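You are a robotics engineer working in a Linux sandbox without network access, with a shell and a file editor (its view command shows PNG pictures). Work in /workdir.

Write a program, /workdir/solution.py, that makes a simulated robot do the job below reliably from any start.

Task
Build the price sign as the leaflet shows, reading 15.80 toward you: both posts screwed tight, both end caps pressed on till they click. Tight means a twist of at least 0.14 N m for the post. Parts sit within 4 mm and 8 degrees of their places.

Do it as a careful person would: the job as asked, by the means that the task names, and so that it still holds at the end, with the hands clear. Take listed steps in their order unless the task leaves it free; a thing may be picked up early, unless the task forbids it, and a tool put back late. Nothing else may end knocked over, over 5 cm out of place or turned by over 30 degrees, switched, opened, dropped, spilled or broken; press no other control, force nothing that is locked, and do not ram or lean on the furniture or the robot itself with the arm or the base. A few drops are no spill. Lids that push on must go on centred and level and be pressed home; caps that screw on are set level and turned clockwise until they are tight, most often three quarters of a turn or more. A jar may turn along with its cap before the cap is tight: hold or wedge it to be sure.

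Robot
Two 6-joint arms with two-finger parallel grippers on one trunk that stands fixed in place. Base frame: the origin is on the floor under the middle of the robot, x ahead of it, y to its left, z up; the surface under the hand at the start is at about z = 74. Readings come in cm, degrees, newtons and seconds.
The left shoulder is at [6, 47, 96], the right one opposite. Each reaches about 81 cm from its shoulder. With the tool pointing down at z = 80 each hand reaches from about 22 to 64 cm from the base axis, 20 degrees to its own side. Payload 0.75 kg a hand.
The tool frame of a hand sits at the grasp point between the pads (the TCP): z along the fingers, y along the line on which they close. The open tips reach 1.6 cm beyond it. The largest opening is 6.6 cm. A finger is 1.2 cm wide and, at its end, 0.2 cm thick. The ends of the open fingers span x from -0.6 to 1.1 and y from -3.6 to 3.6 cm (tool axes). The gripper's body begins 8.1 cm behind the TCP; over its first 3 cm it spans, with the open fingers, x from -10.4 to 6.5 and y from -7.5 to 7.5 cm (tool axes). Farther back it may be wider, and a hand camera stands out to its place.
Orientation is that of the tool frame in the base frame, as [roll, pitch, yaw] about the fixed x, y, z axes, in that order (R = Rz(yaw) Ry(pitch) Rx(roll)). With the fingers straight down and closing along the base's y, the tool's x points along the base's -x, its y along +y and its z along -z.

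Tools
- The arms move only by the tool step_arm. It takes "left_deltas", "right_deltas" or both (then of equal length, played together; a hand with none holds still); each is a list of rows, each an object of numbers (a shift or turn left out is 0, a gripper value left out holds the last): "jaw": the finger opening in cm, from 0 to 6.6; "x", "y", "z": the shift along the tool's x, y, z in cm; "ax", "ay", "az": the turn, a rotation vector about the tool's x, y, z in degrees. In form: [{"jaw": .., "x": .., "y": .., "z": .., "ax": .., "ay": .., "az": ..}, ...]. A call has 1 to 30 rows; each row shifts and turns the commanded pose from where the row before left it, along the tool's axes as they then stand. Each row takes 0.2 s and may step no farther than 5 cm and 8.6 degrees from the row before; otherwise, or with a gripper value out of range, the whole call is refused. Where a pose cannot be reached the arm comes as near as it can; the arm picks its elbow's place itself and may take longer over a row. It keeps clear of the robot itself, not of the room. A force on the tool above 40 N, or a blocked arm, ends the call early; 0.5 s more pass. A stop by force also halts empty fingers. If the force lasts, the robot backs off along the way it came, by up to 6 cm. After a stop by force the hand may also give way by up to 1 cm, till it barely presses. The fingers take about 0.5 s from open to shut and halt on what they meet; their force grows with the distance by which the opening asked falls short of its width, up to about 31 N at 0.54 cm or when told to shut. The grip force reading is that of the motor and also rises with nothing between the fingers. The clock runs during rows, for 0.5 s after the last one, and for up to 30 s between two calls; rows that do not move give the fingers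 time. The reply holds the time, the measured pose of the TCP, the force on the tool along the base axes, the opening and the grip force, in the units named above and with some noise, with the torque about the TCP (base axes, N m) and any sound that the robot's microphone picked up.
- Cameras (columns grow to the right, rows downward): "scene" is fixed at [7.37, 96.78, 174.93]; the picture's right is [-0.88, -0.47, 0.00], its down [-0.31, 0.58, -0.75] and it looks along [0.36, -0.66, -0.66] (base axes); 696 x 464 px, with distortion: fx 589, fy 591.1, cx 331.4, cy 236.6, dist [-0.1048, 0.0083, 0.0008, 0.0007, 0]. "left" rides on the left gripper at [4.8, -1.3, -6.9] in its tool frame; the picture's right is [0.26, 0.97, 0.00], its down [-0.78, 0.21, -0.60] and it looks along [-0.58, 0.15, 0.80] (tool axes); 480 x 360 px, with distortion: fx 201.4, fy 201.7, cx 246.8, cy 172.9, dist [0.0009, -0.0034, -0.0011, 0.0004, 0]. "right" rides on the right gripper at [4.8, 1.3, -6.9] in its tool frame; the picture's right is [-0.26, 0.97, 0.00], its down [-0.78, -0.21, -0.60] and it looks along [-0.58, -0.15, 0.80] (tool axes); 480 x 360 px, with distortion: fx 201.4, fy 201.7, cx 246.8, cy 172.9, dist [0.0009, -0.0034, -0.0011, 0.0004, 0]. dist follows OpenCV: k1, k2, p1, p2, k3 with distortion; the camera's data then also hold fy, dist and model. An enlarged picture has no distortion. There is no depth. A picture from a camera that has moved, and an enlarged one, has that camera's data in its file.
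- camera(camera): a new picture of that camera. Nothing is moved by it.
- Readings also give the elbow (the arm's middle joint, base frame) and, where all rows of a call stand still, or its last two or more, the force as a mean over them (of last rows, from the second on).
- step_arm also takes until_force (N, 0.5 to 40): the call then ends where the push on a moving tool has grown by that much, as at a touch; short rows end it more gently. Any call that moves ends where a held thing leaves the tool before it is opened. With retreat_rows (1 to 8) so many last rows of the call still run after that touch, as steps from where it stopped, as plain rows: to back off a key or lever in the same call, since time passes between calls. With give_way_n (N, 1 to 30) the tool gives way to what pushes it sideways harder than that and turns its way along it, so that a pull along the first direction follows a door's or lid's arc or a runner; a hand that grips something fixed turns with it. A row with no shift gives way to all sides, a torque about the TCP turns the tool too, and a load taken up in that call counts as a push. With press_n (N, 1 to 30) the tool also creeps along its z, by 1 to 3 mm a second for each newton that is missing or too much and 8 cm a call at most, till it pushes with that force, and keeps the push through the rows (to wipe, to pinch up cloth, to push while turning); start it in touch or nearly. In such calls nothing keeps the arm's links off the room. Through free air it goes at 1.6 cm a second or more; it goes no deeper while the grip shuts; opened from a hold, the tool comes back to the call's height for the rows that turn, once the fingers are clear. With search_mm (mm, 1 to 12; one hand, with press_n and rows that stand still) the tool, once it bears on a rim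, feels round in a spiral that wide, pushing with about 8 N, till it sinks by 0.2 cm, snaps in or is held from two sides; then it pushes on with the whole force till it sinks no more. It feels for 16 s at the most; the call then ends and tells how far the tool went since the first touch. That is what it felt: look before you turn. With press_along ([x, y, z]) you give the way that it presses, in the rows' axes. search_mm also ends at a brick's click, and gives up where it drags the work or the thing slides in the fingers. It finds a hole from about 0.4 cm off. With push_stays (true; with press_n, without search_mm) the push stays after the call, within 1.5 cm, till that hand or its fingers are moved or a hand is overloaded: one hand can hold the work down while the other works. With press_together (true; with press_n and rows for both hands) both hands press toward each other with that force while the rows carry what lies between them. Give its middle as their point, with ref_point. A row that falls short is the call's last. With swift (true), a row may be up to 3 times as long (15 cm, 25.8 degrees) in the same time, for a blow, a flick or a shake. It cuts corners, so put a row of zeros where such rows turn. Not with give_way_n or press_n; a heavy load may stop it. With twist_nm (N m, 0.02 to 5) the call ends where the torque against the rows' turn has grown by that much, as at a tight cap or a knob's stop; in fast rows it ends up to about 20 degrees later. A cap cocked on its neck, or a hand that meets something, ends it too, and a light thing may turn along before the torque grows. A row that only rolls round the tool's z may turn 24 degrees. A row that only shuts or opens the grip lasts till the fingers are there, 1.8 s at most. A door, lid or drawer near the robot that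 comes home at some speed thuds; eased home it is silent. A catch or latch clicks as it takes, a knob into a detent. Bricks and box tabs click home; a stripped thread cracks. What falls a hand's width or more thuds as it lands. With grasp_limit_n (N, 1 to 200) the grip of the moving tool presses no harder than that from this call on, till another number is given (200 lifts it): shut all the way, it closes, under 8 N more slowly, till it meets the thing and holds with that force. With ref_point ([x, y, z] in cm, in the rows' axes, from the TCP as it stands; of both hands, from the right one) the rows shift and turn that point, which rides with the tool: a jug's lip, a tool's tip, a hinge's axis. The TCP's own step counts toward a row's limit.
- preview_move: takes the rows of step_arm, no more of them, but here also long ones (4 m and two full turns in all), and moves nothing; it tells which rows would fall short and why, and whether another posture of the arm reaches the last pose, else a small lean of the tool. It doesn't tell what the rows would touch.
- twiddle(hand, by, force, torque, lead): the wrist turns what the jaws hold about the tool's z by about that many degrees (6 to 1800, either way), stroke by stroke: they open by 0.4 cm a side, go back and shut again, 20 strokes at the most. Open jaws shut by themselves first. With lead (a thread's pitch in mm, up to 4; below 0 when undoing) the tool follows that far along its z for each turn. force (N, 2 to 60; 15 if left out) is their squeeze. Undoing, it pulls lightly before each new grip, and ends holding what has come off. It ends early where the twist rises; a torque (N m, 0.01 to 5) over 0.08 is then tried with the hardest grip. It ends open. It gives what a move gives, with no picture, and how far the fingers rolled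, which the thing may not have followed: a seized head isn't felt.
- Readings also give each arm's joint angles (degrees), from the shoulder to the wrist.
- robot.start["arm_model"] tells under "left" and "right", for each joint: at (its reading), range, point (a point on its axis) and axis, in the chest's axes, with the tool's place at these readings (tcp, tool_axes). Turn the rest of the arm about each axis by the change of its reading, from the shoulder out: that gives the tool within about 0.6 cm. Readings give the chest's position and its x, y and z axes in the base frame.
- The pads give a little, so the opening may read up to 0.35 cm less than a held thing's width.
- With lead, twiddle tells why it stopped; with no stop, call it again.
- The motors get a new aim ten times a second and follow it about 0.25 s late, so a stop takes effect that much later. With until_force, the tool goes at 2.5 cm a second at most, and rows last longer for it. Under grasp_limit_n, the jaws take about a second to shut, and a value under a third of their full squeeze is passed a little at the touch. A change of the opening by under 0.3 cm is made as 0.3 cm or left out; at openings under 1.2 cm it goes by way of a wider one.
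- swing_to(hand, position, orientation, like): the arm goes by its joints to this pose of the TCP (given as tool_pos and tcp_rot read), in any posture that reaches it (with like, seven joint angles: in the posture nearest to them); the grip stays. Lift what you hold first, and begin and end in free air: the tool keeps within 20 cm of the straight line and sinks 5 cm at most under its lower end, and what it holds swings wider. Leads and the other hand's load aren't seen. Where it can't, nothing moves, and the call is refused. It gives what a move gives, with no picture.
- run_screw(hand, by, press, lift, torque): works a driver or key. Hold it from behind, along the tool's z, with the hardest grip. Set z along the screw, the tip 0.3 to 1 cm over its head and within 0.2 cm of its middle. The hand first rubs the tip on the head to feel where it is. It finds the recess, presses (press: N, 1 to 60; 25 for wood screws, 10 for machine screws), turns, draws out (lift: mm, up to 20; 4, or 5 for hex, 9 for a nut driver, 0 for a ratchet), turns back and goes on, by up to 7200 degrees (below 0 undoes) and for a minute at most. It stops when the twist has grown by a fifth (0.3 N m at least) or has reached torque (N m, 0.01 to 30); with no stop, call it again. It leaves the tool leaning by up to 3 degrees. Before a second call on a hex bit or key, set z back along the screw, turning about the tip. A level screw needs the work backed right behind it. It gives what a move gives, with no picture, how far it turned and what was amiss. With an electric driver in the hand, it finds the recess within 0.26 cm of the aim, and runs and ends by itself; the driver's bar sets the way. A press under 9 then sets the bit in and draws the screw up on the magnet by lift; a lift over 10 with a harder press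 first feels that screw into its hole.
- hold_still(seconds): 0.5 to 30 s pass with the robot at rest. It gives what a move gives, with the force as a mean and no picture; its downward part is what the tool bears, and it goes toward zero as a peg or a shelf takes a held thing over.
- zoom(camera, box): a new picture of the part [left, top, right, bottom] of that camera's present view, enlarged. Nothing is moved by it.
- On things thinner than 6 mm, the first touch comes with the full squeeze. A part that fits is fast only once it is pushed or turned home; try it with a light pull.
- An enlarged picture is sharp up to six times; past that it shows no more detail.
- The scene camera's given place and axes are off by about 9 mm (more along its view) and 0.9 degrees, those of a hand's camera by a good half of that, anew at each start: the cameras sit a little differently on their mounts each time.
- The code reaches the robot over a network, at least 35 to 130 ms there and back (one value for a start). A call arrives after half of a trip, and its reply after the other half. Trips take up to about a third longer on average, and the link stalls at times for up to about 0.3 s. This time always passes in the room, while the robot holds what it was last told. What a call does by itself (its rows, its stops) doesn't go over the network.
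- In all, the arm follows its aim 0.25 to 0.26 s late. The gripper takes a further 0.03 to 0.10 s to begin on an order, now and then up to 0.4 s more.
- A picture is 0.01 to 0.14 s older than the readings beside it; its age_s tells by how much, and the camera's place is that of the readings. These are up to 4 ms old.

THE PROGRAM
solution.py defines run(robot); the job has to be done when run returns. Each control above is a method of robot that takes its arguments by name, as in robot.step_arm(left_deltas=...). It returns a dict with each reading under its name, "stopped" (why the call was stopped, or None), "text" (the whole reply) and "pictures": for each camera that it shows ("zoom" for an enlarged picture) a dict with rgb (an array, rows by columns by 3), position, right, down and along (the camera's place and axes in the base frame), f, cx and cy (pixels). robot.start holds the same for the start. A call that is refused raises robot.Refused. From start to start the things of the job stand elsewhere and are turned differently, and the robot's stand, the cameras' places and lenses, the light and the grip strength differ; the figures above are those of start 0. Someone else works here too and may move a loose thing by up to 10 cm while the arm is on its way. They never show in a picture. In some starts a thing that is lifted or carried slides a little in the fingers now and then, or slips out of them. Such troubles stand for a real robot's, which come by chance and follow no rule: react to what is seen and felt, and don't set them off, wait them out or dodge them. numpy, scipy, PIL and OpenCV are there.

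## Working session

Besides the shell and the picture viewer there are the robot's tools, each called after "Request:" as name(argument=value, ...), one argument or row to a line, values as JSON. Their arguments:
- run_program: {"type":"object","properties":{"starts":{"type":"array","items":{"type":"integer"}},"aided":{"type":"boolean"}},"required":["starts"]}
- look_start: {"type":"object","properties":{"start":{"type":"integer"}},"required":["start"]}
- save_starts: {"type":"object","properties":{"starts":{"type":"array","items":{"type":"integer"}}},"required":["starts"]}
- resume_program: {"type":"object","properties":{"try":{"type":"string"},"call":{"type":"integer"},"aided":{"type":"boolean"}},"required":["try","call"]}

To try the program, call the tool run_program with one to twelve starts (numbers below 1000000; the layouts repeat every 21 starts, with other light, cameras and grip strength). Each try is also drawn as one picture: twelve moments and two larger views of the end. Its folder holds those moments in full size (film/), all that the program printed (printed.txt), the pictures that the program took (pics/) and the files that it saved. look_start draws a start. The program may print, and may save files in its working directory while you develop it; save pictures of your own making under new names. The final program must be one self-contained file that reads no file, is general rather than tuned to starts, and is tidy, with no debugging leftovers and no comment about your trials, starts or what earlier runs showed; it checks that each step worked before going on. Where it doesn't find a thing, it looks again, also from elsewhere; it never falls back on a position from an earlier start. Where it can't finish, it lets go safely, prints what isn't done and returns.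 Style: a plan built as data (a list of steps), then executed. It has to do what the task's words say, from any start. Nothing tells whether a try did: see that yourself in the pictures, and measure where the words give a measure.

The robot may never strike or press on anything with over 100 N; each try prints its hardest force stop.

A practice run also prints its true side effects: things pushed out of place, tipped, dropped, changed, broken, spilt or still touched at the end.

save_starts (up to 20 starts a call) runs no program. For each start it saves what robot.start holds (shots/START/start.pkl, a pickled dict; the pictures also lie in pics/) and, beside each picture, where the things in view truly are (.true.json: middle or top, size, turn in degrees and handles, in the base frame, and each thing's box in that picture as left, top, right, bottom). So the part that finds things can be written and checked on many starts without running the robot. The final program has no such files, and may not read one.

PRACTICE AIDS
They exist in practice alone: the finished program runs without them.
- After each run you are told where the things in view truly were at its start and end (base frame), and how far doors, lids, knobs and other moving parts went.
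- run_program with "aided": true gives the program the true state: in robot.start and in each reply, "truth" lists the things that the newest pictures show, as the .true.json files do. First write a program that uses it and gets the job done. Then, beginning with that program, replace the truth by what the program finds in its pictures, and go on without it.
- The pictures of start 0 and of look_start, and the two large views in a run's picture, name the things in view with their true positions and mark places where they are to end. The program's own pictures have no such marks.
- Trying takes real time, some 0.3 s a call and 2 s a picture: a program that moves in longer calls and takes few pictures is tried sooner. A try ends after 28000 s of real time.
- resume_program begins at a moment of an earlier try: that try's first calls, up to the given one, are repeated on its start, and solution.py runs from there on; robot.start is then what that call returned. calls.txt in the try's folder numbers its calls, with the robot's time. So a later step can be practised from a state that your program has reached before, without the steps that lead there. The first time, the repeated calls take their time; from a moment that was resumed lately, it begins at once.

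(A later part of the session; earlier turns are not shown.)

View /tmp/m.png

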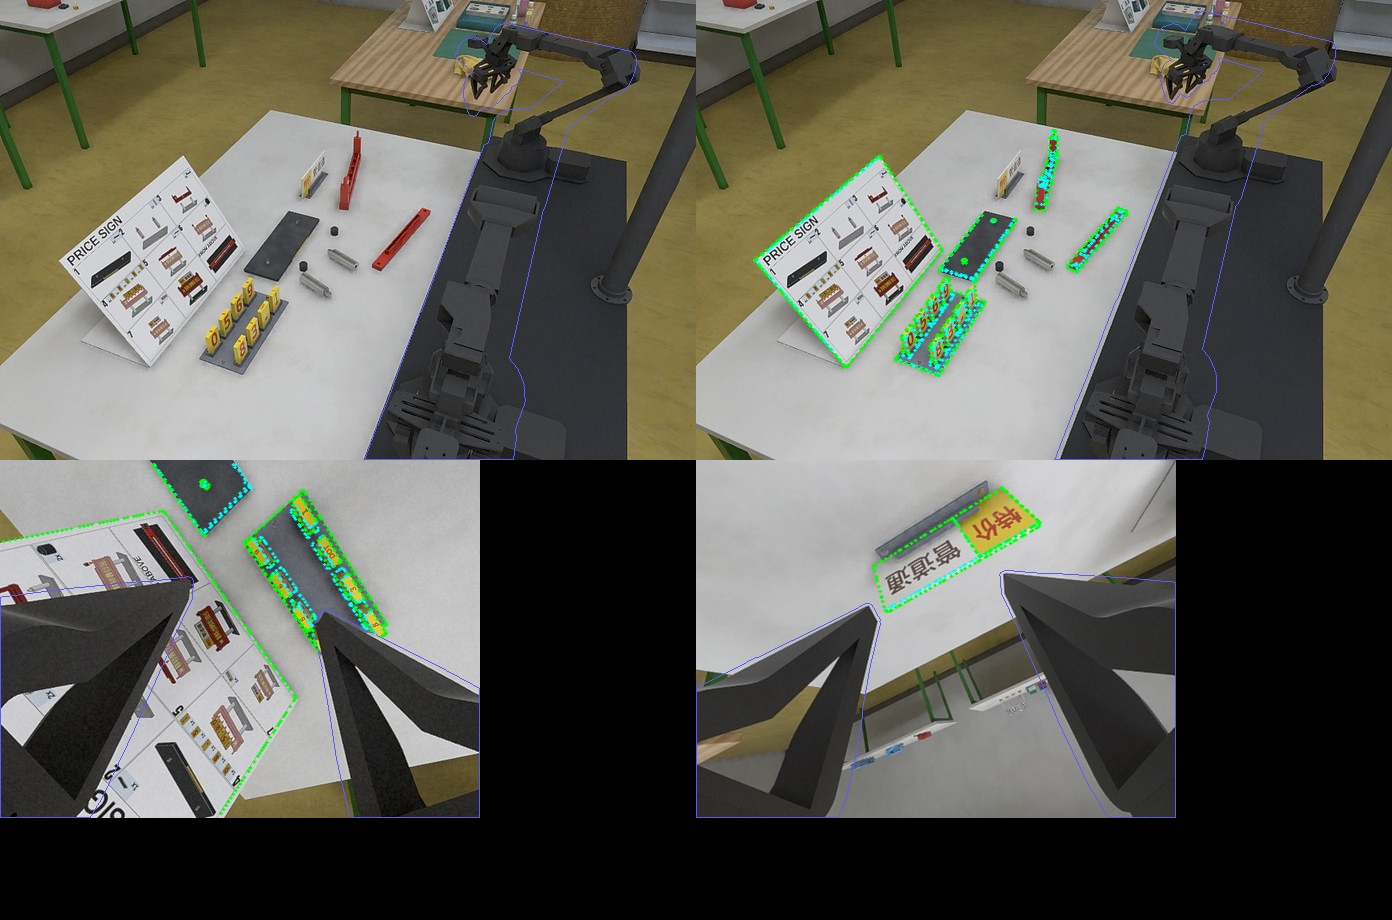

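```bash
cd /workdir && cat src/e_vision.py; cat dev/dbg.py; ls runs/056_start362/pics | head -20; cat dev/drive.py
```

```text
from d_belief import *
# ---------------------------------------------------------------- fitting models to pictures

LIGHT = ('white', 'printed')


def likeness(colour, c):
    """How much colours, given against the table's, look like a part's: from 0 to 1."""
    r, g, b = c[..., 0], c[..., 1], c[..., 2]
    top = np.maximum(np.maximum(r, g), b) + 0.02
    if colour == 'red':
        return soft((r - np.maximum(g, b)) / top, 0.22, 0.45)
    if colour == 'yellow':
        return soft((np.minimum(r, g) - b) / top, 0.2, 0.4) * soft(g / top, 0.45, 0.6)
    vivid = 1 - np.minimum(np.minimum(r, g), b) / top
    plain = np.maximum(1 - soft(vivid, 0.3, 0.5), 1 - soft(top, 0.15, 0.25))
    if colour == 'glossy black':  # it mirrors the colours beside it
        return np.maximum(plain * (1 - soft(top, 0.42, 0.62)), 1 - soft(top, 0.35, 0.55))
    if colour == 'black':
        return plain * (1 - soft(top, 0.42, 0.62))
    if colour == 'grey':
        return plain * (1 - soft(top, 0.65, 0.85))
    return plain


def table_colour(rgb):
    c = rgb[::4, ::4].reshape(-1, 3).astype(np.float32)
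    c = c[c.min(1) > 0.6 * c.max(1)]
    if len(c) < 50:
        return np.full(3, 170.0, np.float32)
    light = c.sum(1)
    return np.median(c[light >= 0.8 * np.percentile(light, 90)], axis=0)


class View:
    """A picture without distortion, its colours against the table's, and the node of its camera."""

    def __init__(self, colours, f, centre, camera, blind=None):
        self.raw, self.f, self.centre, self.camera = colours, f, np.asarray(centre), camera
        self.colours = cv2.GaussianBlur(colours, (0, 0), 0.7)
        self.h, self.w = colours.shape[:2]
        self.blind = np.zeros((self.h, self.w), np.uint8) if blind is None else blind

    def scaled(self, k):
        if k >= 1:
            return self
        small, blind = (cv2.resize(m, None, fx=k, fy=k, interpolation=cv2.INTER_AREA) for m in (self.raw, self.blind))
        return View(small, self.f * k, (self.centre + 0.5) * k - 0.5, self.camera, blind)

    def project(self, P):
        C = apply(inv(self.camera.world), P)
        return self.f * C[..., :2] / np.maximum(C[..., 2:], 0.3) + self.centre, C[..., 2]

    def rays(self, uv):
        d = (np.asarray(uv, float) - self.centre) / self.f
        return np.concatenate([d, np.ones(d.shape[:-1] + (1,))], -1) @ self.camera.world[:3, :3].T

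    def on_level(self, uv, z):
        d, c = self.rays(uv), self.camera.at
        return c + d * (z - c[2]) / np.minimum(d[..., 2:], -1e-3)

    def sample(self, uv):
        uv = uv.astype(np.float32)
        return cv2.remap(self.colours, uv[..., 0], uv[..., 1], cv2.INTER_LINEAR, borderMode=cv2.BORDER_REPLICATE)

    def open_at(self, uv, margin=3):
        ok = (uv > margin).all(-1) & (uv[..., 0] < self.w - 1 - margin) & (uv[..., 1] < self.h - 1 - margin)
        ij = np.where(ok[..., None], uv, 0).round().astype(int)
        return ok & (self.blind[ij[..., 1], ij[..., 0]] == 0)

    def shows(self, body):
        uv, z = self.project(apply(body.world, body.shape.box))
        return z.max() > 1 and (uv.max(0) > 0).all() and (uv.min(0) < (self.w, self.h)).all()

    def paint(self, mask, shape, T, grow=0.0, origin=(0, 0)):
        """Fills a body's silhouette, grown by so many cm, into a mask."""
        for hull in shape.hulls:
            uv, z = self.project(apply(T, hull))
            if z.max() > 0.3:
                outline = cv2.convexHull(((uv - origin).clip(-2e4, 2e4) * 8).astype(np.int32))
                cv2.fillConvexPoly(mask, outline, 255, cv2.LINE_8, 3)
                if grow:
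                    cv2.polylines(mask, [outline], True, 255, int(2 * grow * self.f / max(z.mean(), 6)) + 2, cv2.LINE_8, 3)
        return mask

    def colour_map(self, colour):
        if colour == 'printed':
            grey = self.colours.min(2)
            paper = cv2.morphologyEx(grey, cv2.MORPH_CLOSE, np.ones((int(self.f / 45) | 1,) * 2))
            ink = soft(1 - grey / (paper + 0.01), 0.07, 0.14) * soft(paper, 0.5, 0.7)
            return cv2.morphologyEx(ink, cv2.MORPH_CLOSE, cv2.getStructuringElement(cv2.MORPH_ELLIPSE, (int(self.f / 13) | 1,) * 2))
        m = likeness(colour, self.colours)
        return m * (1 - soft(self.colours.mean(2), 0.6, 0.95)) if colour == 'metal' else m


class Edges:
    """The points of a body's edges that a view should show, about gap pixels apart."""

    def __init__(self, view, body, others, gap=4.0, most=300):
        self.view, self.body = view, body
        W, eye = body.world, view.camera.at
        S = body.shape.seen_from(apply(inv(W), eye))
        P = apply(W, S[:, :3])
        uv, z = view.project(P)
        tangent, outward = (view.project(P + 0.02 * S[:, k:k + 3] @ W[:3, :3].T)[0] - uv for k in (3, 6))
        n = unit(tangent[:, ::-1] * (1, -1))
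        n *= np.sign((outward * n).sum(1) + 1e-9)[:, None]
        keep = np.flatnonzero(view.open_at(uv) & (z > 1.5) & (np.linalg.norm(tangent, axis=1) * z / view.f > 0.004))
        cells = np.c_[np.floor(uv[keep] / gap), np.round(n[keep] * 1.2), S[keep, 9]] @ (1, 1e3, 1e6, 1e7, 1e8)
        keep = keep[np.unique(cells, return_index=True)[1]]
        keep = keep[::len(keep) // (3 * most) + 1]
        free, nearest, alike = np.ones(len(keep), bool), np.full(len(keep), np.inf), np.zeros(len(keep), bool)
        beside = view.rays(uv[keep] + 2.5 * n[keep]) * z[keep, None]
        for other in {body, *others} if len(keep) else ():
            back = inv(other.world)
            rays = np.vstack([P[keep] - eye, beside]) @ back[:3, :3].T
            direct, past = other.shape.first_hit(apply(back, eye), rays, 0.015).reshape(2, -1)
            free &= (direct > 1) & ((other is body) | (past > 1 - 0.3 / z[keep]))
            alike[past < nearest] = other.shape.colour == body.shape.colour
            nearest = np.minimum(nearest, past)
        stride = free.sum() // most + 1
        keep, self.outer = keep[free][::stride], ((S[keep, 9] > 0) & ~alike)[free][::stride]
        self.local, self.uv, self.n, self.depth = S[keep, :3], uv[keep], n[keep], z[keep]
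        self.crosswise = np.abs(S[keep, 3:6] @ body.shape.length) < 0.5

    def peaks(self, reach):
        """The best few edges in the picture along each normal: their offsets in pixels, and their weights."""
        view, colour, outer = self.view, self.body.shape.colour, self.outer[:, None]
        uv = self.uv[:, None] + np.arange(-reach - 3, reach + 4)[:, None] * self.n[:, None]
        lines = [view.sample(uv + k * (self.n[:, None, ::-1] * (-1, 1))) for k in (-1.5, 0, 1.5)]
        c = sum(lines) / 3
        step = np.linalg.norm(c[:, 4:-2] - c[:, 2:-4], axis=2)
        across = np.linalg.norm((lines[2] - lines[0])[:, 3:-3], axis=2) * 2 / 3
        strength = step / np.sqrt(3) / (0.25 + c[:, 3:-3].mean(2))
        like = likeness(colour if colour in ('red', 'yellow') else 'plain', c)
        if colour == 'glossy black':
            like = np.maximum(like, likeness(colour, c))
        within, without = like[:, :-6], like[:, 6:]
        if colour in ('metal', *LIGHT):
            fits = within * np.where(outer, 1.0, 0.5 * without)
        elif colour in ('black', 'glossy black', 'grey'):
            darker = soft(c[:, 6:].max(2) / (c[:, :-6].max(2) + 0.01), 0.95, 1.3)
            fits = within * np.where(outer, darker, 0.4 * without * (1 - soft(c[:, 6:].max(2), 0.65, 0.85)))
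        else:
            fits = within * np.where(outer, 1 - 0.85 * without, 0.5 * without)
        good = (fits * soft(step / (across + 1e-3), 1.0, 2.5) * view.open_at(uv[:, 3:-3], 1)
                * soft(strength, 0.02, 0.1 if colour in ('metal', *LIGHT) else 0.16))
        a, b, c = strength[:, :-2], strength[:, 1:-1], strength[:, 2:]
        weight = np.where((b > a) & (b >= c), good[:, 1:-1], 0)
        where = (np.arange(1 - reach, reach) + 0.5 * (a - c) / np.minimum(a - 2 * b + c, -1e-6)).clip(-reach, reach)
        best = np.argsort(-weight * (1 - 0.3 * np.abs(where) / reach), axis=1)[:, :4]
        return np.take_along_axis(where, best, 1), np.take_along_axis(weight, best, 1)

    def rates(self, n):
        """How far the points have moved along directions n, and how that changes with a twist of the body."""
        view = self.view
        P = apply(self.body.world, self.local)
        uv, z = view.project(P)
        g = np.c_[n * view.f, -(n * (uv - view.centre)).sum(1)] / z[:, None] @ view.camera.world[:3, :3].T
        return ((uv - self.uv) * n).sum(1), np.c_[g, np.cross(P, g)]

    def agreement(self, among=True):
        """The share of the outline that lies on an edge in the picture; None where too little of it shows."""
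        chosen = self.outer & among
        if chosen.sum() < 8:
            return None
        where, weight = self.peaks(4)
        close = np.abs(where) < 1.2 + 0.03 * self.view.f / self.depth[:, None]
        share = np.minimum(2 * (weight * close).max(1), 1)[chosen].mean()
        return float(share ** 0.6 if self.body.shape.colour == 'metal' else share)  # metal mirrors what is beside it


def rough_alignment(belief, view, bodies, others):
    """Searches the likeliest errors for the best overlay; returns them and the pixels they may still be off by."""
    sets = [e for e in (Edges(view, body, others, 5.0, 100) for body in bodies) if e.outer.sum() > 3]
    if not sets:
        return np.zeros(len(belief.cov)), 4.0
    eye = belief.rates(view.camera)
    J = np.concatenate([np.stack([e.rates(np.tile(d, (len(e.n), 1)))[1][e.outer] for d in np.eye(2)], 1)
                        @ (belief.rates(e.body) - eye) for e in sets])
    values, vectors = np.linalg.eigh(belief.cov)
    root = vectors * np.sqrt(values.clip(0))
    _, sizes, modes = np.linalg.svd(J.reshape(-1, len(root)) @ root, full_matrices=False)
    sizes, modes = sizes[:6] / np.sqrt(len(J)), root @ modes[:6].T
    if sizes[0] < 2.5:
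        return np.zeros(len(root)), max(3.5 * sizes[0], 4.0)
    step = 2.5
    while np.prod(2 * np.round(3 * sizes / step) + 1) > 5000:
        step *= 1.15
    ticks = [np.arange(-n, n + 1) * step / (size + 1e-9) for size, n in zip(sizes, np.round(3 * sizes / step))]
    grid = np.array(list(itertools.product(*ticks)))
    k, moves, start = min(1.0, 2.0 / step), J @ modes, 0
    small, score = view.scaled(k), np.zeros(len(grid))
    seen = cv2.erode((small.blind == 0).astype(np.uint8), np.ones((3, 3)))
    for colour, group in itertools.groupby(sets, lambda e: e.body.shape.colour):
        uv, n = np.concatenate([np.stack([e.uv, e.n])[:, e.outer] for e in group], 1)
        at = ((uv + 0.5 + np.einsum('pdm,gm->gpd', moves[start:start + len(uv)], grid)) * k - 0.5).astype(np.float32)
        m = cv2.GaussianBlur(6 * small.raw.min(2) if colour in LIGHT else small.colour_map(colour), (0, 0), 1.0)
        gx, gy = (cv2.remap(cv2.Sobel(m, cv2.CV_32F, 1 - a, a) * seen / 2, at, None, cv2.INTER_LINEAR) for a in (0, 1))
        rise, along = n[:, 0] * gx + n[:, 1] * gy, np.abs(n[:, 0] * gy - n[:, 1] * gx)
        score += np.clip(np.abs(rise) - 3 * along if colour in LIGHT else -rise - along, 0, 0.8).sum(1)
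        start += len(uv)
    return modes @ grid[np.argmax((score + 0.01) * np.exp(-0.015 * (grid ** 2).sum(1)))], 2.2 * step


def fit(belief, view, bodies, others, search=True):
    """Corrects the belief so that the bodies lie on the picture's edges; returns how well each of them does."""
    x, reach = rough_alignment(belief, view, bodies, others) if search else (np.zeros(len(belief.cov)), 4.0)
    belief.correct(x)
    reaches = [reach]
    while reaches[-1] > 4.5 or len(reaches) < 2:
        reaches.append(max(reaches[-1] / 2, 4))
    for reach in reaches:
        small = view.scaled(9 / reach)
        reach = int(min(reach, 9) + 0.5)
        sets = [e for e in (Edges(small, body, others) for body in bodies) if len(e.uv) > 3]
        found = [e.peaks(reach) for e in sets]
        eye = belief.rates(view.camera)
        links = [belief.rates(e.body) - eye for e in sets]
        for width in np.geomspace(reach / 2, max(reach / 5, 0.8), 4):
            A, b = np.zeros_like(belief.cov), np.zeros(len(x))
            for e, (where, weight), D in zip(sets, found, links):
                now, J = e.rates(e.n)
                gap = where - now[:, None]
                w = weight * np.exp(-0.5 * (gap / width) ** 2)
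                total = w.sum(1)
                miss = (w * gap).sum(1) / (total + 1e-9)
                noise = 0.2 + 0.4 * width ** 2 + (0.025 * small.f / e.depth) ** 2
                w = total / (total + 0.3) * np.where(e.outer, 1.0, 0.5) / noise / (1 + len(now) / 30)
                A += D.T @ (J.T @ (J * w[:, None])) @ D
                b += D.T @ (J.T @ (w * miss))
            cov = np.linalg.solve(np.eye(len(x)) + belief.cov @ A, belief.cov)
            step = cov @ (b + A @ x) - x
            belief.correct(step)
            x = x + step
    belief.cov = (cov + cov.T) / 2
    marks = {body: Edges(view, body, others).agreement() for body in bodies}
    return {body: mark for body, mark in marks.items() if mark is not None}
"""development helpers: logging, overlays, truth"""
import sys, pickle, os, time
sys.path.insert(0,'/workdir/src')
from g_cell import *
from PIL import Image
np.set_printoptions(precision=2,suppress=True,linewidth=200)
LOG=[None]
def log(*a):
    if LOG[0] is None: LOG[0]=open('log.txt','a')
    print(*a,file=LOG[0],flush=True)
def overlay(view, bodies, others=None, k=2, gain=190):
    img=np.clip((view.raw.clip(0)**0.75)*gain,0,255).astype(np.uint8)
    img=cv2.resize(img,None,fx=k,fy=k,interpolation=cv2.INTER_CUBIC)
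    if view.blind.any():
        cs,_=cv2.findContours(cv2.resize(view.blind,None,fx=k,fy=k,interpolation=cv2.INTER_NEAREST),cv2.RETR_LIST,cv2.CHAIN_APPROX_SIMPLE)
        cv2.drawContours(img,cs,-1,(90,90,255),1)
    bodies=[b for b in bodies if view.shows(b)]
    for b in bodies:
        p=Edges(view,b,bodies if others is None else others,gap=5,most=2000)
        for uv,o in zip(p.uv,p.outer):
            x,y=(uv+0.5)*k-0.5
            cv2.circle(img,(int(round(x*8)),int(round(y*8))),8,(0,255,0) if o else (0,255,255),-1,cv2.LINE_AA,3)
    return img
def sheet(imgs, cols, out='/tmp/m.png', scale=1):
    h=max(i.shape[0] for i in imgs); w=max(i.shape[1] for i in imgs); rows=(len(imgs)+cols-1)//cols
    W=np.zeros((h*rows,w*cols,3),np.uint8)
    for j,i in enumerate(imgs): W[(j//cols)*h:(j//cols)*h+i.shape[0],(j%cols)*w:(j%cols)*w+i.shape[1]]=i
    if scale!=1: W=cv2.resize(W,None,fx=scale,fy=scale,interpolation=cv2.INTER_AREA)
    Image.fromarray(W).save(out)
class Spy:
    """wraps the robot: counts calls, keeps the last reply"""
    def __init__(s,robot): s.robot=robot; s.start=robot.start; s.Refused=robot.Refused; s.n=0; s.last=robot.start; s.truth={}
    def __getattr__(s,name):
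        f=getattr(s.robot,name)
        def g(**kw):
            s.n+=1; r=f(**kw); s.last=r
            if r.get('truth'): s.truth=r['truth']
            if r.get('stopped') or name in ('twiddle',) or 'press_n' in kw or 'heard' in r.get('text','') or 'click' in r.get('text','') or 'thud' in r.get('text','') or r.get('sound'):
                log(f'  [{s.n} {name}]', {k:v for k,v in kw.items() if 'deltas' not in k}, (r.get('stopped') or '')[:90], '|', [l for l in r['text'].split('\n') if not l.startswith(('left','right','chest','stopped'))])
            return r
        return g
NV=[0]
def instrument(cls):
    old=cls.take_in
    def take_in(self,view):
        t=time.time(); marks=old(self,view); NV[0]+=1
        os.makedirs('v',exist_ok=True)
        Image.fromarray(overlay(view,self.things,k=1)).save(f'v/{NV[0]:03d}.jpg',quality=90)
        log(f'  v{NV[0]:03d} [{self.robot.n}] {view.camera.name} f{view.f:.0f} %.1fs'%(time.time()-t),' '.join(f'{b.name}:{m:.2f}' for b,m in marks.items() if m<0.75 or b.parent in [a.tool for a in self.arms]),'(%d)'%len(marks))
        return marks
    cls.take_in=take_in

import builtins; builtins.log=log
def save_state(c,name):
    r=c.robot; n=r.n; c.robot=None
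    for a in c.arms: a.robot=None
    import io
    class P(pickle.Pickler):
        def persistent_id(self,o): return SHARED.get(id(o))
    with open(f'{name}.pkl','wb') as f: P(f).dump((n,c))
    c.robot=r
    for a in c.arms: a.robot=r
    log(f'== saved {name} at call {n}')
def shared():
    import h_grasps as H
    d={k:v for k,v in vars(H).items() if isinstance(v,H.Shape)}; d.update({'K'+k:v for k,v in H.KINDS.items()}); return d
class _S(dict):
    def get(s,i):
        if not s: s.update({id(v):k for k,v in shared().items()})
        return dict.get(s,i)
SHARED=_S()
def load_state(path,robot=None):
    d=shared()
    class U(pickle.Unpickler):
        def persistent_load(self,k): return d[k]
    n,c=U(open(path,'rb')).load(); c.robot=robot
    for a in c.arms: a.robot=robot
    if robot is not None: robot.n=n
    return c
def trace_moves():
    old=Arm.nudge
    def nudge(s,T,*a):
        b=s.tool.at-T[:3,3]; old(s,T,*a); log(f'     nudge [{s.robot.n}]',b,'->',s.tool.at-T[:3,3],'%.1f deg'%apart(T,s.tool.world)[1],'F',s.force)
    Arm.nudge=nudge
    og=Arm.glide
    def glide(s,T,*a):
        og(s,T,*a); log(f'     glide [{s.robot.n}]',s.tool.at-T[:3,3],'%.1f deg'%apart(T,s.tool.world)[1],'F',s.force)
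    Arm.glide=glide
000_left.json
000_left.png
000_right.json
000_right.png
000_scene.json
000_scene.png
008_zoom.json
008_zoom.png
009_zoom.json
009_zoom.png
010_zoom.json
010_zoom.png
012_zoom.json
012_zoom.png
013_zoom.json
013_zoom.png
014_zoom.json
014_zoom.png
015_zoom.json
015_zoom.png
from dbg import *
from k_job import *
import glob, traceback, builtins
from layouts import layout
NAMES={'frame':'sign frame','rail':'top rail','post':'post','cap':'end cap','base':'sign base','card':'offer card'}
def compare(c,robot):
    """belief against the truth seen so far"""
    out=[]
    for t in c.things:
        key=NAMES.get(t.name.split()[-1]) if t.name!='card stand' else None
        L=[u for u in robot.truth if u['name']==key]
        if L:
            u=min(L,key=lambda u:np.linalg.norm(u['centre'][:2]-t.middle[:2]))
            out.append('%s(%.0f,%.0f h%.0f up%.1f) d%.1f y%.0f'%(t.name,*t.middle[:2],heading(t.world) if t.shape is not POST else np.degrees(np.arctan2(t.world[1,2],t.world[0,2])),t.world[2,2],np.linalg.norm(u['centre'][:2]-t.middle[:2]),u['yaw']))
    log('   cmp','; '.join(out),'MISSING' if c.missing else '',[m.name for m in c.missing] or '')
def drive(robot,state=None,until=99,trace=False,hook=None):
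    robot=Spy(robot); instrument(Cell); t0=time.time()
    if trace: trace_moves()
    if state: c=load_state(glob.glob('/workdir/runs/%s*/%s.pkl'%state)[0],robot)
    else: c=Builder(robot); c.k=0
    try:
        for step in c.plan()[c.k:until]:
            log('##',c.k,step.title,'call',robot.n,'cpu %.0f'%time.process_time(),'wall %.0f'%(time.time()-t0))
            if not c.attempt(step): log('!! GAVE UP'); print('GAVE UP',step.title); break
            c.k+=1; save_state(c,f's{c.k}')
            if c.k in(1,4) and robot.start.get('truth'):
                robot.camera(camera='scene'); compare(c,robot)
            if hook: hook(c)
        c.attempt(Step('let go and stand clear', c.stand_clear), 4, search=False)
        robot.camera(camera='scene')
        for t in robot.truth: log(t['name'],t['centre'],t['yaw'],t['tilt'],t['foot_top_z'])
    except Exception: log('!! CRASH',traceback.format_exc()[-900:]); print('CRASH'); save_state(c,'exit')
    log('## end','call',robot.n,'cpu %.0f'%time.process_time(),'wall %.0f'%(time.time()-t0))
    return c
```

```bash
cd /workdir && cat src/g_cell.py; cat src/f_arm.py
```

```text
from f_arm import *
from scipy.sparse.csgraph import shortest_path
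# ---------------------------------------------------------------- the workplace: looking and finding a way

ON_TABLE = np.array([1, 1, 0, 0, 0, 1])
FOLDED = np.array([(waist, -45.0, 140, 0, 70, 0) for waist in range(-90, 46, 15)])
SWAY = np.array([1, 1, 0.8, 0.4, 0.4, 0.25])  # how far each joint carries the hand, against the first
SIGHT = unit((0, -0.42, 1))  # a direction in which a hand's camera sees past the fingers


def agreement(marks):
    """The mean of the bodies' marks, in which large bodies count more."""
    sizes = [body.shape.span for body in marks]
    return np.dot(list(marks.values()), sizes) / (sum(sizes) + 1e-9)


def out_of_sight(chain, eye):
    """The folded posture in which an arm hides least of the table from an eye, and the one that best shows the rest."""
    upper, fore, wrist, tool = (T[:, :3, 3] for T in chain.frames(FOLDED))
    P = np.concatenate([np.linspace(a, b, 6) for a, b in ((upper, fore), (fore, wrist), (wrist, tool))])
    table = np.stack(np.meshgrid(np.arange(27, 72, 3), np.arange(-33, 46, 3), TABLE), -1).reshape(-1, 3)
    shade = np.exp(-(np.linalg.norm(np.cross((P - eye)[:, :, None], unit(table - eye)), axis=3).min(0) / 9) ** 2)
    swing = np.abs(FOLDED[:, 0] + 30) / 5000
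    best = np.argmin(shade.mean(1) + swing + (FOLDED[:, 0] > 0))
    return FOLDED[[best, np.argmin(shade @ shade[best] + 10 * (FOLDED[:, 0] != FOLDED[best, 0]))]]


def shortest_way(stops, free):
    """The indices of the postures on the shortest way from the first to the second along which all is free."""
    spans = np.linalg.norm((stops[:, None] - stops) * SWAY, axis=2)
    lengths, checked = spans + 5, set()
    while (before := shortest_path(lengths, indices=0, return_predecessors=True)[1])[1] >= 0:
        way = [1]
        while way[0]:
            way.insert(0, before[way[0]])
        legs = set(zip(way, way[1:])) - checked
        if not legs:
            return way
        checked |= legs
        for a, b in legs:
            if not free(np.linspace(stops[a], stops[b], int(spans[a, b] / 1.2) + 3)):
                lengths[a, b] = lengths[b, a] = 0
    return None


class TableMap:
    """A plan of the table in squares of half a cm, with each square's distance from the table's edge."""

    def __init__(self):
        self.points = np.stack(np.meshgrid(np.arange(10, 110, 0.5), np.arange(-80, 80, 0.5), TABLE, indexing='ij'), -1)[:, :, 0]
        self.from_edge = np.zeros(self.points.shape[:2], np.float32)

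    def squares(self, P):
        return ((P[..., :2] - self.points[0, 0, :2]) * 2).round().astype(np.int32).clip(0, np.subtract(self.from_edge.shape, 1))

    def at(self, values, P):
        return values[tuple(np.moveaxis(self.squares(P), -1, 0))]

    def note(self, view):
        """Adds what a view shows of the bare table to its outline."""
        uv, z = view.project(self.points)
        c = view.sample(uv)
        bare = np.uint8(view.open_at(uv) & (z > 1) & (c.min(2) > 0.6) & (c.min(2) > 0.8 * c.max(2)))
        labels = cv2.connectedComponents(cv2.morphologyEx(bare, cv2.MORPH_OPEN, np.ones((7, 7))))[1]
        in_front = (np.abs(self.points[..., :2] - (50, 0)) < (20, 40)).all(2)
        table = np.uint8(np.isin(labels, labels[in_front & (labels > 0)]) | (self.from_edge > 0))
        if table.any():
            cv2.fillConvexPoly(table, cv2.convexHull(cv2.findNonZero(table)), 1)
            self.from_edge = cv2.distanceTransform(np.pad(table, 1), cv2.DIST_L2, 5)[1:-1, 1:-1] / 2

    def from_outlines(self, clouds):
        """The distance of each square from the nearest of these clouds of points, seen from above."""
        free = np.ones(self.from_edge.shape, np.uint8)
        for cloud in clouds:
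            cv2.fillConvexPoly(free, cv2.convexHull(self.squares(cloud)[:, ::-1].copy()), 0)
        return cv2.distanceTransform(free, cv2.DIST_L2, 5) / 2


class Cell:
    """The robot and the things on the table."""

    def __init__(self, robot):
        self.robot, self.belief, self.table = robot, Belief(), TableMap()
        self.things, self.missing = [], []
        self.lenses = robot.start['pictures']
        self.scene = self.belief.add(Node('scene', camera_pose(self.lenses['scene'])), slack((0.7, 0.7, 1.2), 0.9))
        self.arms = self.left, self.right = [Arm(robot, self.belief, side) for side in ('left', 'right')]
        self.rests = {arm: out_of_sight(arm.chain, self.scene.at) for arm in self.arms}
        self.trunk, self.platform = Node('trunk', shape=TRUNK), Node('platform', shape=PLATFORM)
        self.random = np.random.default_rng(0)

    def other(self, arm):
        return self.right if arm is self.left else self.left

    def holder(self, part):
        return next((arm for arm in self.arms if arm.held is part), None)

    def bodies_of(self, *nodes):
        return [body for body in self.things if any(body.rides_on(node) for node in nodes)]

    def picture(self, camera, point=None, radius=0.0, fingers_hide=True):
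        """A view from a camera: all of it, or enlarged to so many cm round a point."""
        lens = self.lenses[camera.name]
        size = np.array(lens['rgb'].shape[1::-1], float)
        middle, half = size / 2, size / 2
        if point is not None:
            p = apply(inv(camera.world), point)
            ray = p[:2] / max(p[2], 1)
            middle = lens['f'] * ray * (1 + lens['dist'][0] * (ray @ ray)) + (lens['cx'], lens['cy'])
            half = half * np.clip(radius * lens['f'] / max(p[2], 1) / half[1], 1 / 6, 1)
            middle = middle.clip(half, size - half)
        box = np.r_[middle - half, middle + half].tolist()
        shot = self.robot.zoom(camera=camera.name, box=box)['pictures']['zoom']
        view = View(shot['rgb'] / table_colour(shot['rgb']), shot['f'], (shot['cx'], shot['cy']), camera)
        view.paint(view.blind, PLATFORM, self.platform.world, 0.8)
        for arm in self.arms:
            own = camera is arm.camera
            for body in (arm.fingers if fingers_hide else ()) if own else arm.bodies:
                if view.shows(body):
                    view.paint(view.blind, body.shape, body.world, 0.1 if own else 0.8)
        return view

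    def outlines(self, but):
        return [apply(body.world, body.shape.skin) for body in self.things if not body.rides_on(but)]

    def match(self, view):
        """Fits the things in a view; returns how well each agrees. Those that don't are left out of the fit."""
        bodies, before = [body for body in self.things if view.shows(body)], self.belief.save()
        marks = fit(self.belief, view, bodies, bodies)
        if any(mark < 0.4 for mark in marks.values()):
            self.belief.restore(before)
            trusted = [body for body, mark in marks.items() if mark >= 0.4]
            if 2 * len(trusted) >= len(marks):
                marks.update(fit(self.belief, view, trusted, bodies))
        return marks

    def take_in(self, view):
        """Matches a view, and once more with fresh doubts about the camera and the things if it agrees badly."""
        before, marks = self.belief.save(), self.match(view)
        if len(marks) > 2 and agreement(marks) < 0.6:
            kept = self.belief.save()
            self.belief.restore(before)
            self.belief.loosen(view.camera, slack(0.5, 0.5) if view.camera is self.scene else slack(0.05, 0.2))
            for arm in self.arms:
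                self.belief.loosen(arm.linkage, np.repeat((0.8, 0), 6) * (view.camera is arm.camera))
            for body in self.things:
                if body.parent is None:
                    self.belief.loosen(body, slack(0.3, 0.7) * ON_TABLE, pose(body.middle))
            second = self.match(view)
            log('   DOUBT', agreement(marks), agreement(second))
            if agreement(second) > max(agreement(marks) + 0.15, 0.65):
                return second
            self.belief.restore(kept)
        return marks

    def look(self, camera, point=None, radius=0.0):
        return self.take_in(self.picture(camera, point, radius))

    def clearance(self, arm, q, jaw, load=None, skip=(), tips=1.0, hand=ROOMY_HAND):
        """For each posture, the least gap of the arm (and of load, points in the tool's frame) to anything.

        The gaps of the fingers' ends, which have to come close, count tips times.
        """
        q = np.atleast_2d(q)
        upper, fore, tool = arm.frames(q)
        if load is not None:
            hand = np.vstack([hand, np.c_[load, np.tile((0.2, 0), (len(load), 1))]])
        limb = np.linspace(6, 30, 7)[:, None] * Z
        P = np.concatenate([points @ T[:, :3, :3].transpose(0, 2, 1) + T[:, None, :3, 3]
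                            for T, points in ((tool, hand_spheres(jaw, hand)[..., :3]), (fore, limb))], 1)
        radii = np.r_[hand[:, 3], np.full(len(limb), 4.0)] + arm.margin
        weights = np.r_[np.where(hand[:, 2] > -2, tips, 1.0), np.ones(len(limb))]
        floor = TABLE + max((max(body.shape.high[2], 7.0) for body in self.missing), default=0.0)
        gaps = ((P[..., 2] - radii - floor) * weights).min(1)
        low, high = (P - radii[:, None]).min(1) - 3, (P + radii[:, None]).max(1) + 3
        for body in self.things + self.other(arm).bodies + [arm.limbs[2], self.trunk, self.platform]:
            if body.rides_on(arm.tool) or any(body.rides_on(node) for node in skip):
                continue
            W, shape = body.world, body.shape
            corners = apply(W, shape.box)
            near = np.flatnonzero((low < corners.max(0)).all(1) & (high > corners.min(0)).all(1))
            local = apply(inv(W), P[near])
            i, j = np.nonzero((np.abs(local - shape.middle) - (shape.high - shape.middle)).max(2) < radii + 3)
            if len(i):
                np.minimum.at(gaps, near[i], (shape.distance(local[i, j]) - radii[j]) * weights[j])
        return np.minimum(gaps, 3.0)

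    def load_of(self, arm):
        if arm.held is None:
            return None
        return apply(inv(arm.tool.world) @ arm.held.world, arm.held.shape.skin)

    def route(self, arm, goal, jaw):
        """Joint waypoints to a posture that keep clear of everything."""
        load = self.load_of(arm)
        ends = np.array([arm.q, goal])
        least = np.minimum(self.clearance(arm, ends, jaw, load) - 0.25, 1.5)
        mixed = [arm.q + (goal - arm.q) * share for share in (0, 0.5, 1)]
        stops = [q + (0, -up, bend, 0, 0, 0) for q in mixed for up, bend in ((6, 0), (14, 0), (25, 10), (45, 30))]
        stops += [mixed[k % 3] + (0, -25, 15, 0, 0, 0) + self.random.normal(size=6) * (20, 15, 20, 30, 25, 50) for k in range(40)]
        stops = np.clip(stops, LEAST, MOST)
        straight = arm.solve(np.array([moved for T in arm.frames(ends)[2] for h in (3, 7)
                                       for moved in (pose(h * Z) @ T, T @ pose(-h * Z))]))
        stops = np.vstack([ends, straight[joint_room(straight) > -3], stops[self.clearance(arm, stops, jaw, load) > 2]])
        for steepness in (0.15, 0.03):
            def free(qs):
                away = np.linalg.norm((qs[:, None] - ends) * SWAY, axis=2)
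                return (self.clearance(arm, qs, jaw, load) > np.minimum((least + steepness * away).min(1), 1.5)).all()

            if way := shortest_way(stops, free):
                return stops[way[1:]]
        raise Trouble(f'the {arm.side} arm finds no free way')

    def go(self, arm, goal, jaw=None):
        """Takes an arm to a posture; jaw is the opening to take on the way."""
        waypoints = self.route(arm, goal, arm.jaw if jaw is None else max(arm.jaw, jaw))
        arm.follow(waypoints, 3.5 if arm.held is None else 2.5, jaw)

    def park(self, arm, choice=0):
        if np.abs(arm.q - self.rests[arm][choice]).max() > 5:
            self.go(arm, self.rests[arm][choice])

    def vantages(self, arm, point, distance):
        """Postures from which an arm's camera has a free view of a point, the tool's lean and the line of sight."""
        out = point - arm.chain.shoulder
        lean, side, roll = np.array(list(itertools.product(range(-10, 70, 10), (-20, 0, 20), range(0, 360, 30))), float).T
        R = turn(Z, np.degrees(np.arctan2(out[1], out[0]))) @ turn(Y, -lean) @ turn(X, side) @ turn(Z, roll) @ DOWN
        eye = R @ arm.camera.T
        sight = distance * eye[:, :3, :3] @ SIGHT
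        q = arm.solve(pose(point - eye[:, :3, 3] - sight) @ R)
        good = joint_room(q) > 4
        for body in self.things:
            back = inv(body.world)
            good &= ~(np.abs(body.shape.first_hit(apply(back, point), -sight @ back[:3, :3].T) * distance - 13) < 10)
        good[good] = self.clearance(arm, q[good], OPEN, skip=self.other(arm).bodies) > 2
        return q[good], np.hypot(lean, side)[good], unit(sight[good])

    def visit(self, point, distance, drawback=lambda sights: 0):
        """Brings a free hand's camera to look at a point, along a line with little drawback; returns the camera."""
        for farther in (1, 1.5):
            options = []
            for arm in self.arms:
                if arm.held is None:
                    q, lean, sights = self.vantages(arm, point, farther * distance)
                    costs = drawback(sights) + 0.5 * lean + 0.15 * np.abs(q - arm.q).max(1) + self.random.uniform(0, 8, len(q))
                    options += zip(costs, itertools.repeat(arm), q)
            if options:
                _, arm, q = min(options, key=lambda option: option[0])
                self.park(self.other(arm))
                self.go(arm, q, OPEN)
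                return arm.camera
        return None
from e_vision import *
# ---------------------------------------------------------------- moving an arm

PLAY = slack(0.08, 0.25)
COMPLIANCE = np.array([0.37, 0.21, 0.105, 2.3, 0.42, 6.0])  # of the joints, in degrees per N m


def camera_pose(picture):
    axes = np.c_[picture['right'], picture['down'], picture['along']]
    return pose(picture['position'], Rotation.from_matrix(axes).as_matrix())


class Arm:
    """One arm: its nodes in the belief, its readings and its motion."""

    def __init__(self, robot, belief, side):
        self.robot, self.belief, self.side, self.chain = robot, belief, side, Chain(side)
        self.mount = belief.add(Node('shoulder', pose(self.chain.shoulder)), slack(0.3, 0.25))
        self.linkage = belief.add(Linkage(self.chain, self.mount), [1.3] * 6 + [0, 0.06, 0.1, 0, 0.3, 0])
        self.tool = belief.add(Node('tool', shape=PALM, parent=self.linkage), PLAY)
        self.fingers = [Node('finger', shape=finger_shape(s, FINGER), parent=self.tool) for s in (-1, 1)]
        self.tips = [Node('tip', shape=finger_shape(s, FINGER[-2:]), parent=self.tool) for s in (-1, 1)]
        self.limbs = [Node('limb', shape=LIMB), Node('limb', shape=LIMB), Node('pedestal', self.mount.T, PEDESTAL)]
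        self.bodies = [self.tool, *self.fingers, *self.limbs]
        self.outline = exact_hand(self.chain.sign)
        self.held = self.measured = None
        self.clicks = self.troubles = self.grip_width = 0
        self.margin = 5.0  # how far the hand may be from where it is believed to be
        self.read(robot.start)
        self.aim = self.q
        mounting = inv(self.measured) @ camera_pose(robot.start['pictures'][side])
        self.camera = belief.add(Node(side, mounting, parent=self.tool), slack(0.5, 0.5))

    def read(self, reply):
        R = Rotation.from_euler('xyz', reply[self.side + '_tcp_rot'], degrees=True).as_matrix()
        T = pose(reply[self.side + '_tool_pos'], R)
        if self.measured is not None:
            distance, turned = apart(self.measured, T)
            kept = np.exp(-distance / 25 - turned / 60)
            self.tool.T = untwist(kept * twist(self.tool.T))
            self.belief.fade(self.tool, kept)
            self.belief.loosen(self.tool, PLAY * np.sqrt(1 - kept ** 2))
        rounded, exact = np.delete(reply[self.side + '_joint angles'], 2), self.chain.solve(T)
        self.measured, self.q = T, exact if np.abs(exact - rounded).max() < 1 else rounded
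        self.jaw, self.force = reply[self.side + '_gripper_width'], np.array(reply[self.side + '_ft_force'])
        self.linkage.read(self.q)
        for s, finger, tip in zip((-1, 1), self.fingers, self.tips):
            finger.T = tip.T = pose(s * self.jaw / 2 * Y)
        upper, fore = self.frames(self.q)[:2]
        self.limbs[0].T, self.limbs[1].T = upper @ aligning(Z, UPPER_ARM), fore

    def frames(self, q):
        """Where the upper arm, the forearm and the tool truly are at these readings."""
        upper, fore, _, tool = self.chain.frames(q + self.linkage.error_at(q))
        mount = self.mount.T @ pose(-self.chain.shoulder)
        return mount @ upper, mount @ fore, mount @ tool @ self.tool.T

    def solve(self, T):
        """The readings at which the tool truly has this pose."""
        q = self.chain.solve(pose(self.chain.shoulder) @ inv(self.mount.T) @ T @ inv(self.tool.T))
        return q - self.linkage.error_at(q)

    def lags(self, q):
        """By how much the command has to lead a joint against gravity and friction: going down, and going up."""
        loads = self.chain.loads(q)
        sag = -(loads + (0, 3.5, 0, 0, 0, 0)) * (0, 0.11, 0.09, 0, 0.1, 0)
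        friction = (0.14, 0.19, 0.2, 0.13, 0.18, 0.15) + np.abs(loads) * (0, 0.105, 0.055, 0, 0, 0)
        return np.array([sag - friction, sag + friction])

    def rows(self, aims):
        rows, A = [], self.chain.tool(self.aim)
        for B in self.chain.tool(np.array(aims)):
            distance, turned = apart(A, B)
            count = int(max(distance / 4.8, turned / 8.4)) + 1
            for C in between(A, B, np.arange(1, count + 1) / count):
                v = twist(inv(A) @ C)
                rows.append(dict(zip(('x', 'y', 'z', 'ax', 'ay', 'az'), map(float, np.r_[v[:3], np.degrees(v[3:])]))))
                A = C
        return rows

    def call(self, control, **arguments):
        reply = getattr(self.robot, control)(**arguments)
        self.read(reply)
        self.clicks += any(line.startswith('heard') and ('snap' in line or 'click' in line) for line in reply['text'].splitlines())
        return reply

    def step(self, rows, **options):
        return self.call('step_arm', **{self.side + '_deltas': rows}, **options)

    def send(self, aims, jaw=None):
        rows = self.rows(aims)
        if jaw is not None:
            rows[0]['jaw'] = float(jaw)
        for i in range(0, len(rows), 30):
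            some = rows[i:i + 30]
            forecast = self.robot.preview_move(**{self.side + '_deltas': some})['text'] if len(rows) > 8 else ''
            stopped = forecast if 'fall short' in forecast else self.step(some)['stopped']
            if stopped:
                self.anchor()
                raise Trouble(f'the {self.side} arm was stopped: {stopped}')
        self.aim = aims[-1]

    def anchor(self):
        """Gives the arm an absolute command where it stands, so that later rows start from a known pose."""
        self.aim = self.q + self.lags(self.q).mean(0)
        T = self.chain.tool(self.aim)
        self.call('swing_to', hand=self.side, position=T[:3, 3].tolist(), like=np.insert(self.aim, 2, 0).tolist(),
                  orientation=Rotation.from_matrix(T[:3, :3]).as_euler('xyz', degrees=True).tolist())

    def aims_for(self, path):
        aims, lag = [], self.aim - self.q
        for before, q in zip([self.q, *path], path):
            down, up = self.lags(q)
            lag = np.where(q - before > 0.01, up, np.where(q - before < -0.01, down, lag))
            aims.append(q + lag)
        return aims

    def paced(self, waypoints, pace):
        """A path through joint waypoints in steps of at most pace cm, slower at both ends."""
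        fine = np.vstack([np.linspace(a, b, 20, endpoint=False) for a, b in zip([self.q, *waypoints], waypoints)]
                         + [waypoints[-1]])
        T = self.chain.tool(fine)
        D = inv(T[:-1]) @ T[1:]
        turned = np.degrees(np.arccos(np.clip((np.trace(D, axis1=1, axis2=2) - 2) / 2, -1, 1)))
        cost = np.max([np.linalg.norm(D[:, :3, 3], axis=1) / pace, turned / 6.5, np.abs(np.diff(fine, axis=0)).max(1) / 8], 0)
        clock = np.r_[0, np.cumsum(cost + 1e-9)]
        count = int(clock[-1]) + 2
        speed = np.minimum(np.minimum(np.arange(1, count + 1), np.arange(count, 0, -1)), 2.0)
        ticks = np.cumsum(speed) / speed.sum() * clock[-1]
        return np.stack([np.interp(ticks, clock, column) for column in fine.T], 1)

    def follow(self, waypoints, pace=3.5, jaw=None):
        aims = self.aims_for(self.paced(waypoints, pace))
        self.send(aims + aims[-1:], jaw)

    def line(self, T):
        """Joint waypoints along a straight line of the tool."""
        start = self.tool.world
        distance, turned = apart(start, T)
        count = int(max(distance / 1.5, turned / 6)) + 1
        return self.solve(between(start, T, np.arange(1, count + 1) / count))

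    def straight(self, T):
        waypoints = self.line(T)
        if joint_room(waypoints).min() < -4 or np.abs(np.diff([self.q, *waypoints], axis=0)).max() > 40:
            raise Trouble(f'the {self.side} arm cannot go straight there')
        return waypoints

    def glide(self, T):
        self.follow(self.straight(T), 1.2)

    def nudge(self, T, gain=0.85):
        """One correction toward a nearby pose, with the friction of joints that turn back partly taken up."""
        miss, (down, up) = self.solve(T) - self.q, self.lags(self.q)
        if not np.abs(miss).max() < 15:
            raise Trouble(f'the {self.side} arm cannot reach that pose')
        lag = np.clip(self.aim - self.q, down - 0.8, up + 0.8)
        middle, half = (up + down) / 2, (up - down) / 2 * (0.5, 0.75, 0.3, 0.5, 0.5, 0.5)
        dead = np.array([0.05, 0.06, 0.06, 0.12, 0.12, 0.15])
        lag = np.where(miss > dead, np.maximum(lag, middle + half), np.where(miss < -dead, np.minimum(lag, middle - half), lag))
        self.send([self.q + lag + gain * miss])

    def yielding(self, force):
        """By how much the command has to lead the joints for the tool to push with a force."""
        screws = np.degrees(self.chain.screws(self.q))
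        return COMPLIANCE * ((screws[:3].T + np.cross(screws[3:].T, self.measured[:3, 3])) @ force) / 100

    def sink(self, T, most):
        """Lowers the tool to T, pushing ever harder with up to most N while it is held up; ends at a click.

        The push is commanded joint by joint, since a command below the tool would also shove it sideways.
        """
        per_newton, clicks, force, moved = self.yielding(-Z), self.clicks, 0.0, np.inf
        for _ in range(30):
            height = self.tool.at[2] - T[2, 3]
            if height < 0.03 or self.clicks > clicks or moved < 0.1 and force > most or np.linalg.norm(self.force) > 34:
                break
            if moved < 0.1 or force > 8:
                self.send([self.aim + 2.5 * per_newton])
            else:
                self.nudge(pose(max(height - 0.35, -0.1) * Z) @ T, 1.0)
            moved = T[2, 3] + height - self.tool.at[2]
            force = (self.aim - self.q - self.lags(self.q)[1])[1] / per_newton[1]
            if most > 8: log('      sink', self.tool.at - T[:3, 3], '%.1f' % force, self.force, self.clicks)
        self.anchor()

    def settle(self, T, within=0.07, height=0.15, tries=5):
        for _ in range(tries):
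            miss = T[:3, 3] - self.tool.at
            if np.hypot(*miss[:2]) < within and abs(miss[2]) < height and apart(T, self.tool.world)[1] < 7 * within:
                break
            self.nudge(T)

    def grip(self, jaw, **options):
        self.step([{'jaw': float(jaw)}], **options)
```

```bash
cd /workdir && cat dev/t_find.py; ls runs/056_start362/pics | sed -n 1,40p | tr '\n' ' '; head -c 600 runs/056_start362/pics/008_zoom.json; ls shots | tr '\n' ' '
```

```text
from t_plan import *
from i_find import *
import builtins
class FakeZoom:
    def __init__(s,n):
        d=pickle.load(open(f'/workdir/runs/033_start{n}/data.pkl','rb')); s.start=dict(d['start']); s.start.update({k:v for k,v in d['parked'].items() if k.startswith(('left','right'))})
        s.n=0; s.lens=d['start']['pictures']['scene']; s.compose(d['full'],d['zooms'])
    def compose(s,F,zooms):
        s.full=F; k=3.5; h,w=F['rgb'].shape[:2]
        s.K=np.array([[F['f']*k,0,(F['cx']+.5)*k-.5],[0,F['f']*k,(F['cy']+.5)*k-.5],[0,0,1]]); big=cv2.resize(F['rgb'],None,fx=k,fy=k,interpolation=cv2.INTER_CUBIC).astype(np.float32); ref=big.copy()
        for z in zooms:
            H=s.K@np.linalg.inv(np.array([[z['f'],0,z['cx']],[0,z['f'],z['cy']],[0,0,1]])); size=big.shape[1::-1]
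            im=cv2.warpPerspective(z['rgb'].astype(np.float32),H,size,flags=cv2.INTER_CUBIC); m=cv2.erode(cv2.warpPerspective(np.ones((h,w),np.uint8),H,size),np.ones((9,9)))>0
            qs=np.linspace(0,100,21)
            for ch in range(3): big[...,ch][m]=np.interp(im[...,ch][m],np.percentile(im[...,ch][m],qs)+qs*1e-4,np.percentile(ref[...,ch][m],qs))
        s.big=big.clip(0,255).astype(np.uint8)
    def zoom(s,camera,box):
        if box[2]-box[0]>690: return {'pictures':{'zoom':s.full}}
        p=s.lens; K=np.array([[p['f'],0,p['cx']],[0,p.get('fy',p['f']),p['cy']],[0,0,1]]); D=np.array(p['dist']); h,w=p['rgb'].shape[:2]
        c=cv2.undistortPoints(np.array([[[(box[0]+box[2])/2,(box[1]+box[3])/2]]]),K,D)[0,0]; f=min(p['f']*w/(box[2]-box[0])*0.95,s.K[0,0])
        K2=np.array([[f,0,w/2-f*c[0]],[0,f,h/2-f*c[1]],[0,0,1]])
        return {'pictures':{'zoom':dict(rgb=cv2.warpPerspective(s.big,K2@np.linalg.inv(s.K),(w,h),flags=cv2.INTER_CUBIC),f=f,cx=K2[0,2],cy=K2[1,2])}}
def put_at(a,q,jaw=6.6):
    T=a.chain.tool(q); a.read({a.side+'_tcp_rot':Rotation.from_matrix(T[:3,:3]).as_euler('xyz',degrees=True),a.side+'_tool_pos':T[:3,3],a.side+'_joint angles':np.insert(q,2,0),a.side+'_gripper_width':jaw,a.side+'_ft_force':[0,0,0]})
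ALL=[21,22,23,24,25,28,29,32,33,36,37,38]
def errors(c,L):
    card=np.array(L['offer card'][0]['centre']); b=card+[-4,30,0]; out=[]
    T={'base':[(b,-90)],'rack':[(b+[-5,30,0],-90)],'card stand':[(card,-90)]}
    for k,n in(('frame','sign frame'),('rail','top rail'),('post','post'),('cap','end cap')): T[k]=[(np.array(t['centre']),t['yaw']) for t in L[n]]
    off=c.base.middle[:2]-b[:2] if c.base in c.things else 0
    for t in c.everything:
        t.name=t.name.replace('left ','').replace('right ','')
        if t.name in T:
            if t in c.missing: out.append('-'+t.name); continue
            p,y=min(T[t.name],key=lambda e:np.linalg.norm(e[0][:2]-t.middle[:2])); d=np.linalg.norm(t.middle[:2]-p[:2]-off)
            h=np.degrees(np.arctan2(t.world[1,2],t.world[0,2])) if t.name=='post' else heading(t.world); m={'rail':180,'cap':1e-3}.get(t.name,360); a=(h-y+m/2)%m-m/2
            up=angle(t.world[:3,2],Z)
            if d>1.5 or abs(a)>5 or abs(up-(90 if t.name=='post' else 0))>5: out.append('%s WRONG %.1fcm %.0fdeg up%.0f'%(t.name,d,a,up))
    return out
if __name__=='__main__':
  ims=[]
  for n in list(map(int,sys.argv[1:])) or ALL:
    lines=[]; builtins.log=lambda *a: lines.append(' '.join(map(str,a)))
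    r=FakeZoom(n); c=Surveyor(r); [put_at(a,PARK) for a in c.arms]; t=time.time(); c.search(c.scene)
    print(n,'%.0fs'%(time.time()-t),errors(c,layout(n%21)),'leaflet' if c.leaflet in c.missing else '')
    if os.environ.get('V'): print('\n'.join(lines))
    im=overlay(c.picture(c.scene),c.things,k=1); cv2.putText(im,str(n),(5,30),0,1,(0,255,0),2); ims.append(im)
  sheet(ims[:6],2)
000_left.json 000_left.png 000_right.json 000_right.png 000_scene.json 000_scene.png 008_zoom.json 008_zoom.png 009_zoom.json 009_zoom.png 010_zoom.json 010_zoom.png 012_zoom.json 012_zoom.png 013_zoom.json 013_zoom.png 014_zoom.json 014_zoom.png 015_zoom.json 015_zoom.png 017_zoom.json 017_zoom.png 018_zoom.json 018_zoom.png 019_zoom.json 019_zoom.png 020_scene.json 020_scene.png 025_zoom.json 025_zoom.png 027_zoom.json 027_zoom.png 028_zoom.json 028_zoom.png 032_zoom.json 032_zoom.png 042_zoom.json 042_zoom.png 044_zoom.json 044_zoom.png {"position": [5.2, 105.2, 173.4], "right": [-0.9267, -0.3757, 0.0], "down": [-0.2358, 0.5817, -0.7785], "along": [0.2925, -0.7214, -0.6277], "f": 550.8, "cx": 330.6, "cy": 235.0, "age_s": 0.111}0 1 10 100 101 102 103 105 106 107 108 109 11 110 111 112 113 114 115 116 117 118 119 12 120 13 14 15 16 17 18 19 2 3 4 5 6 7 8 9 
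```

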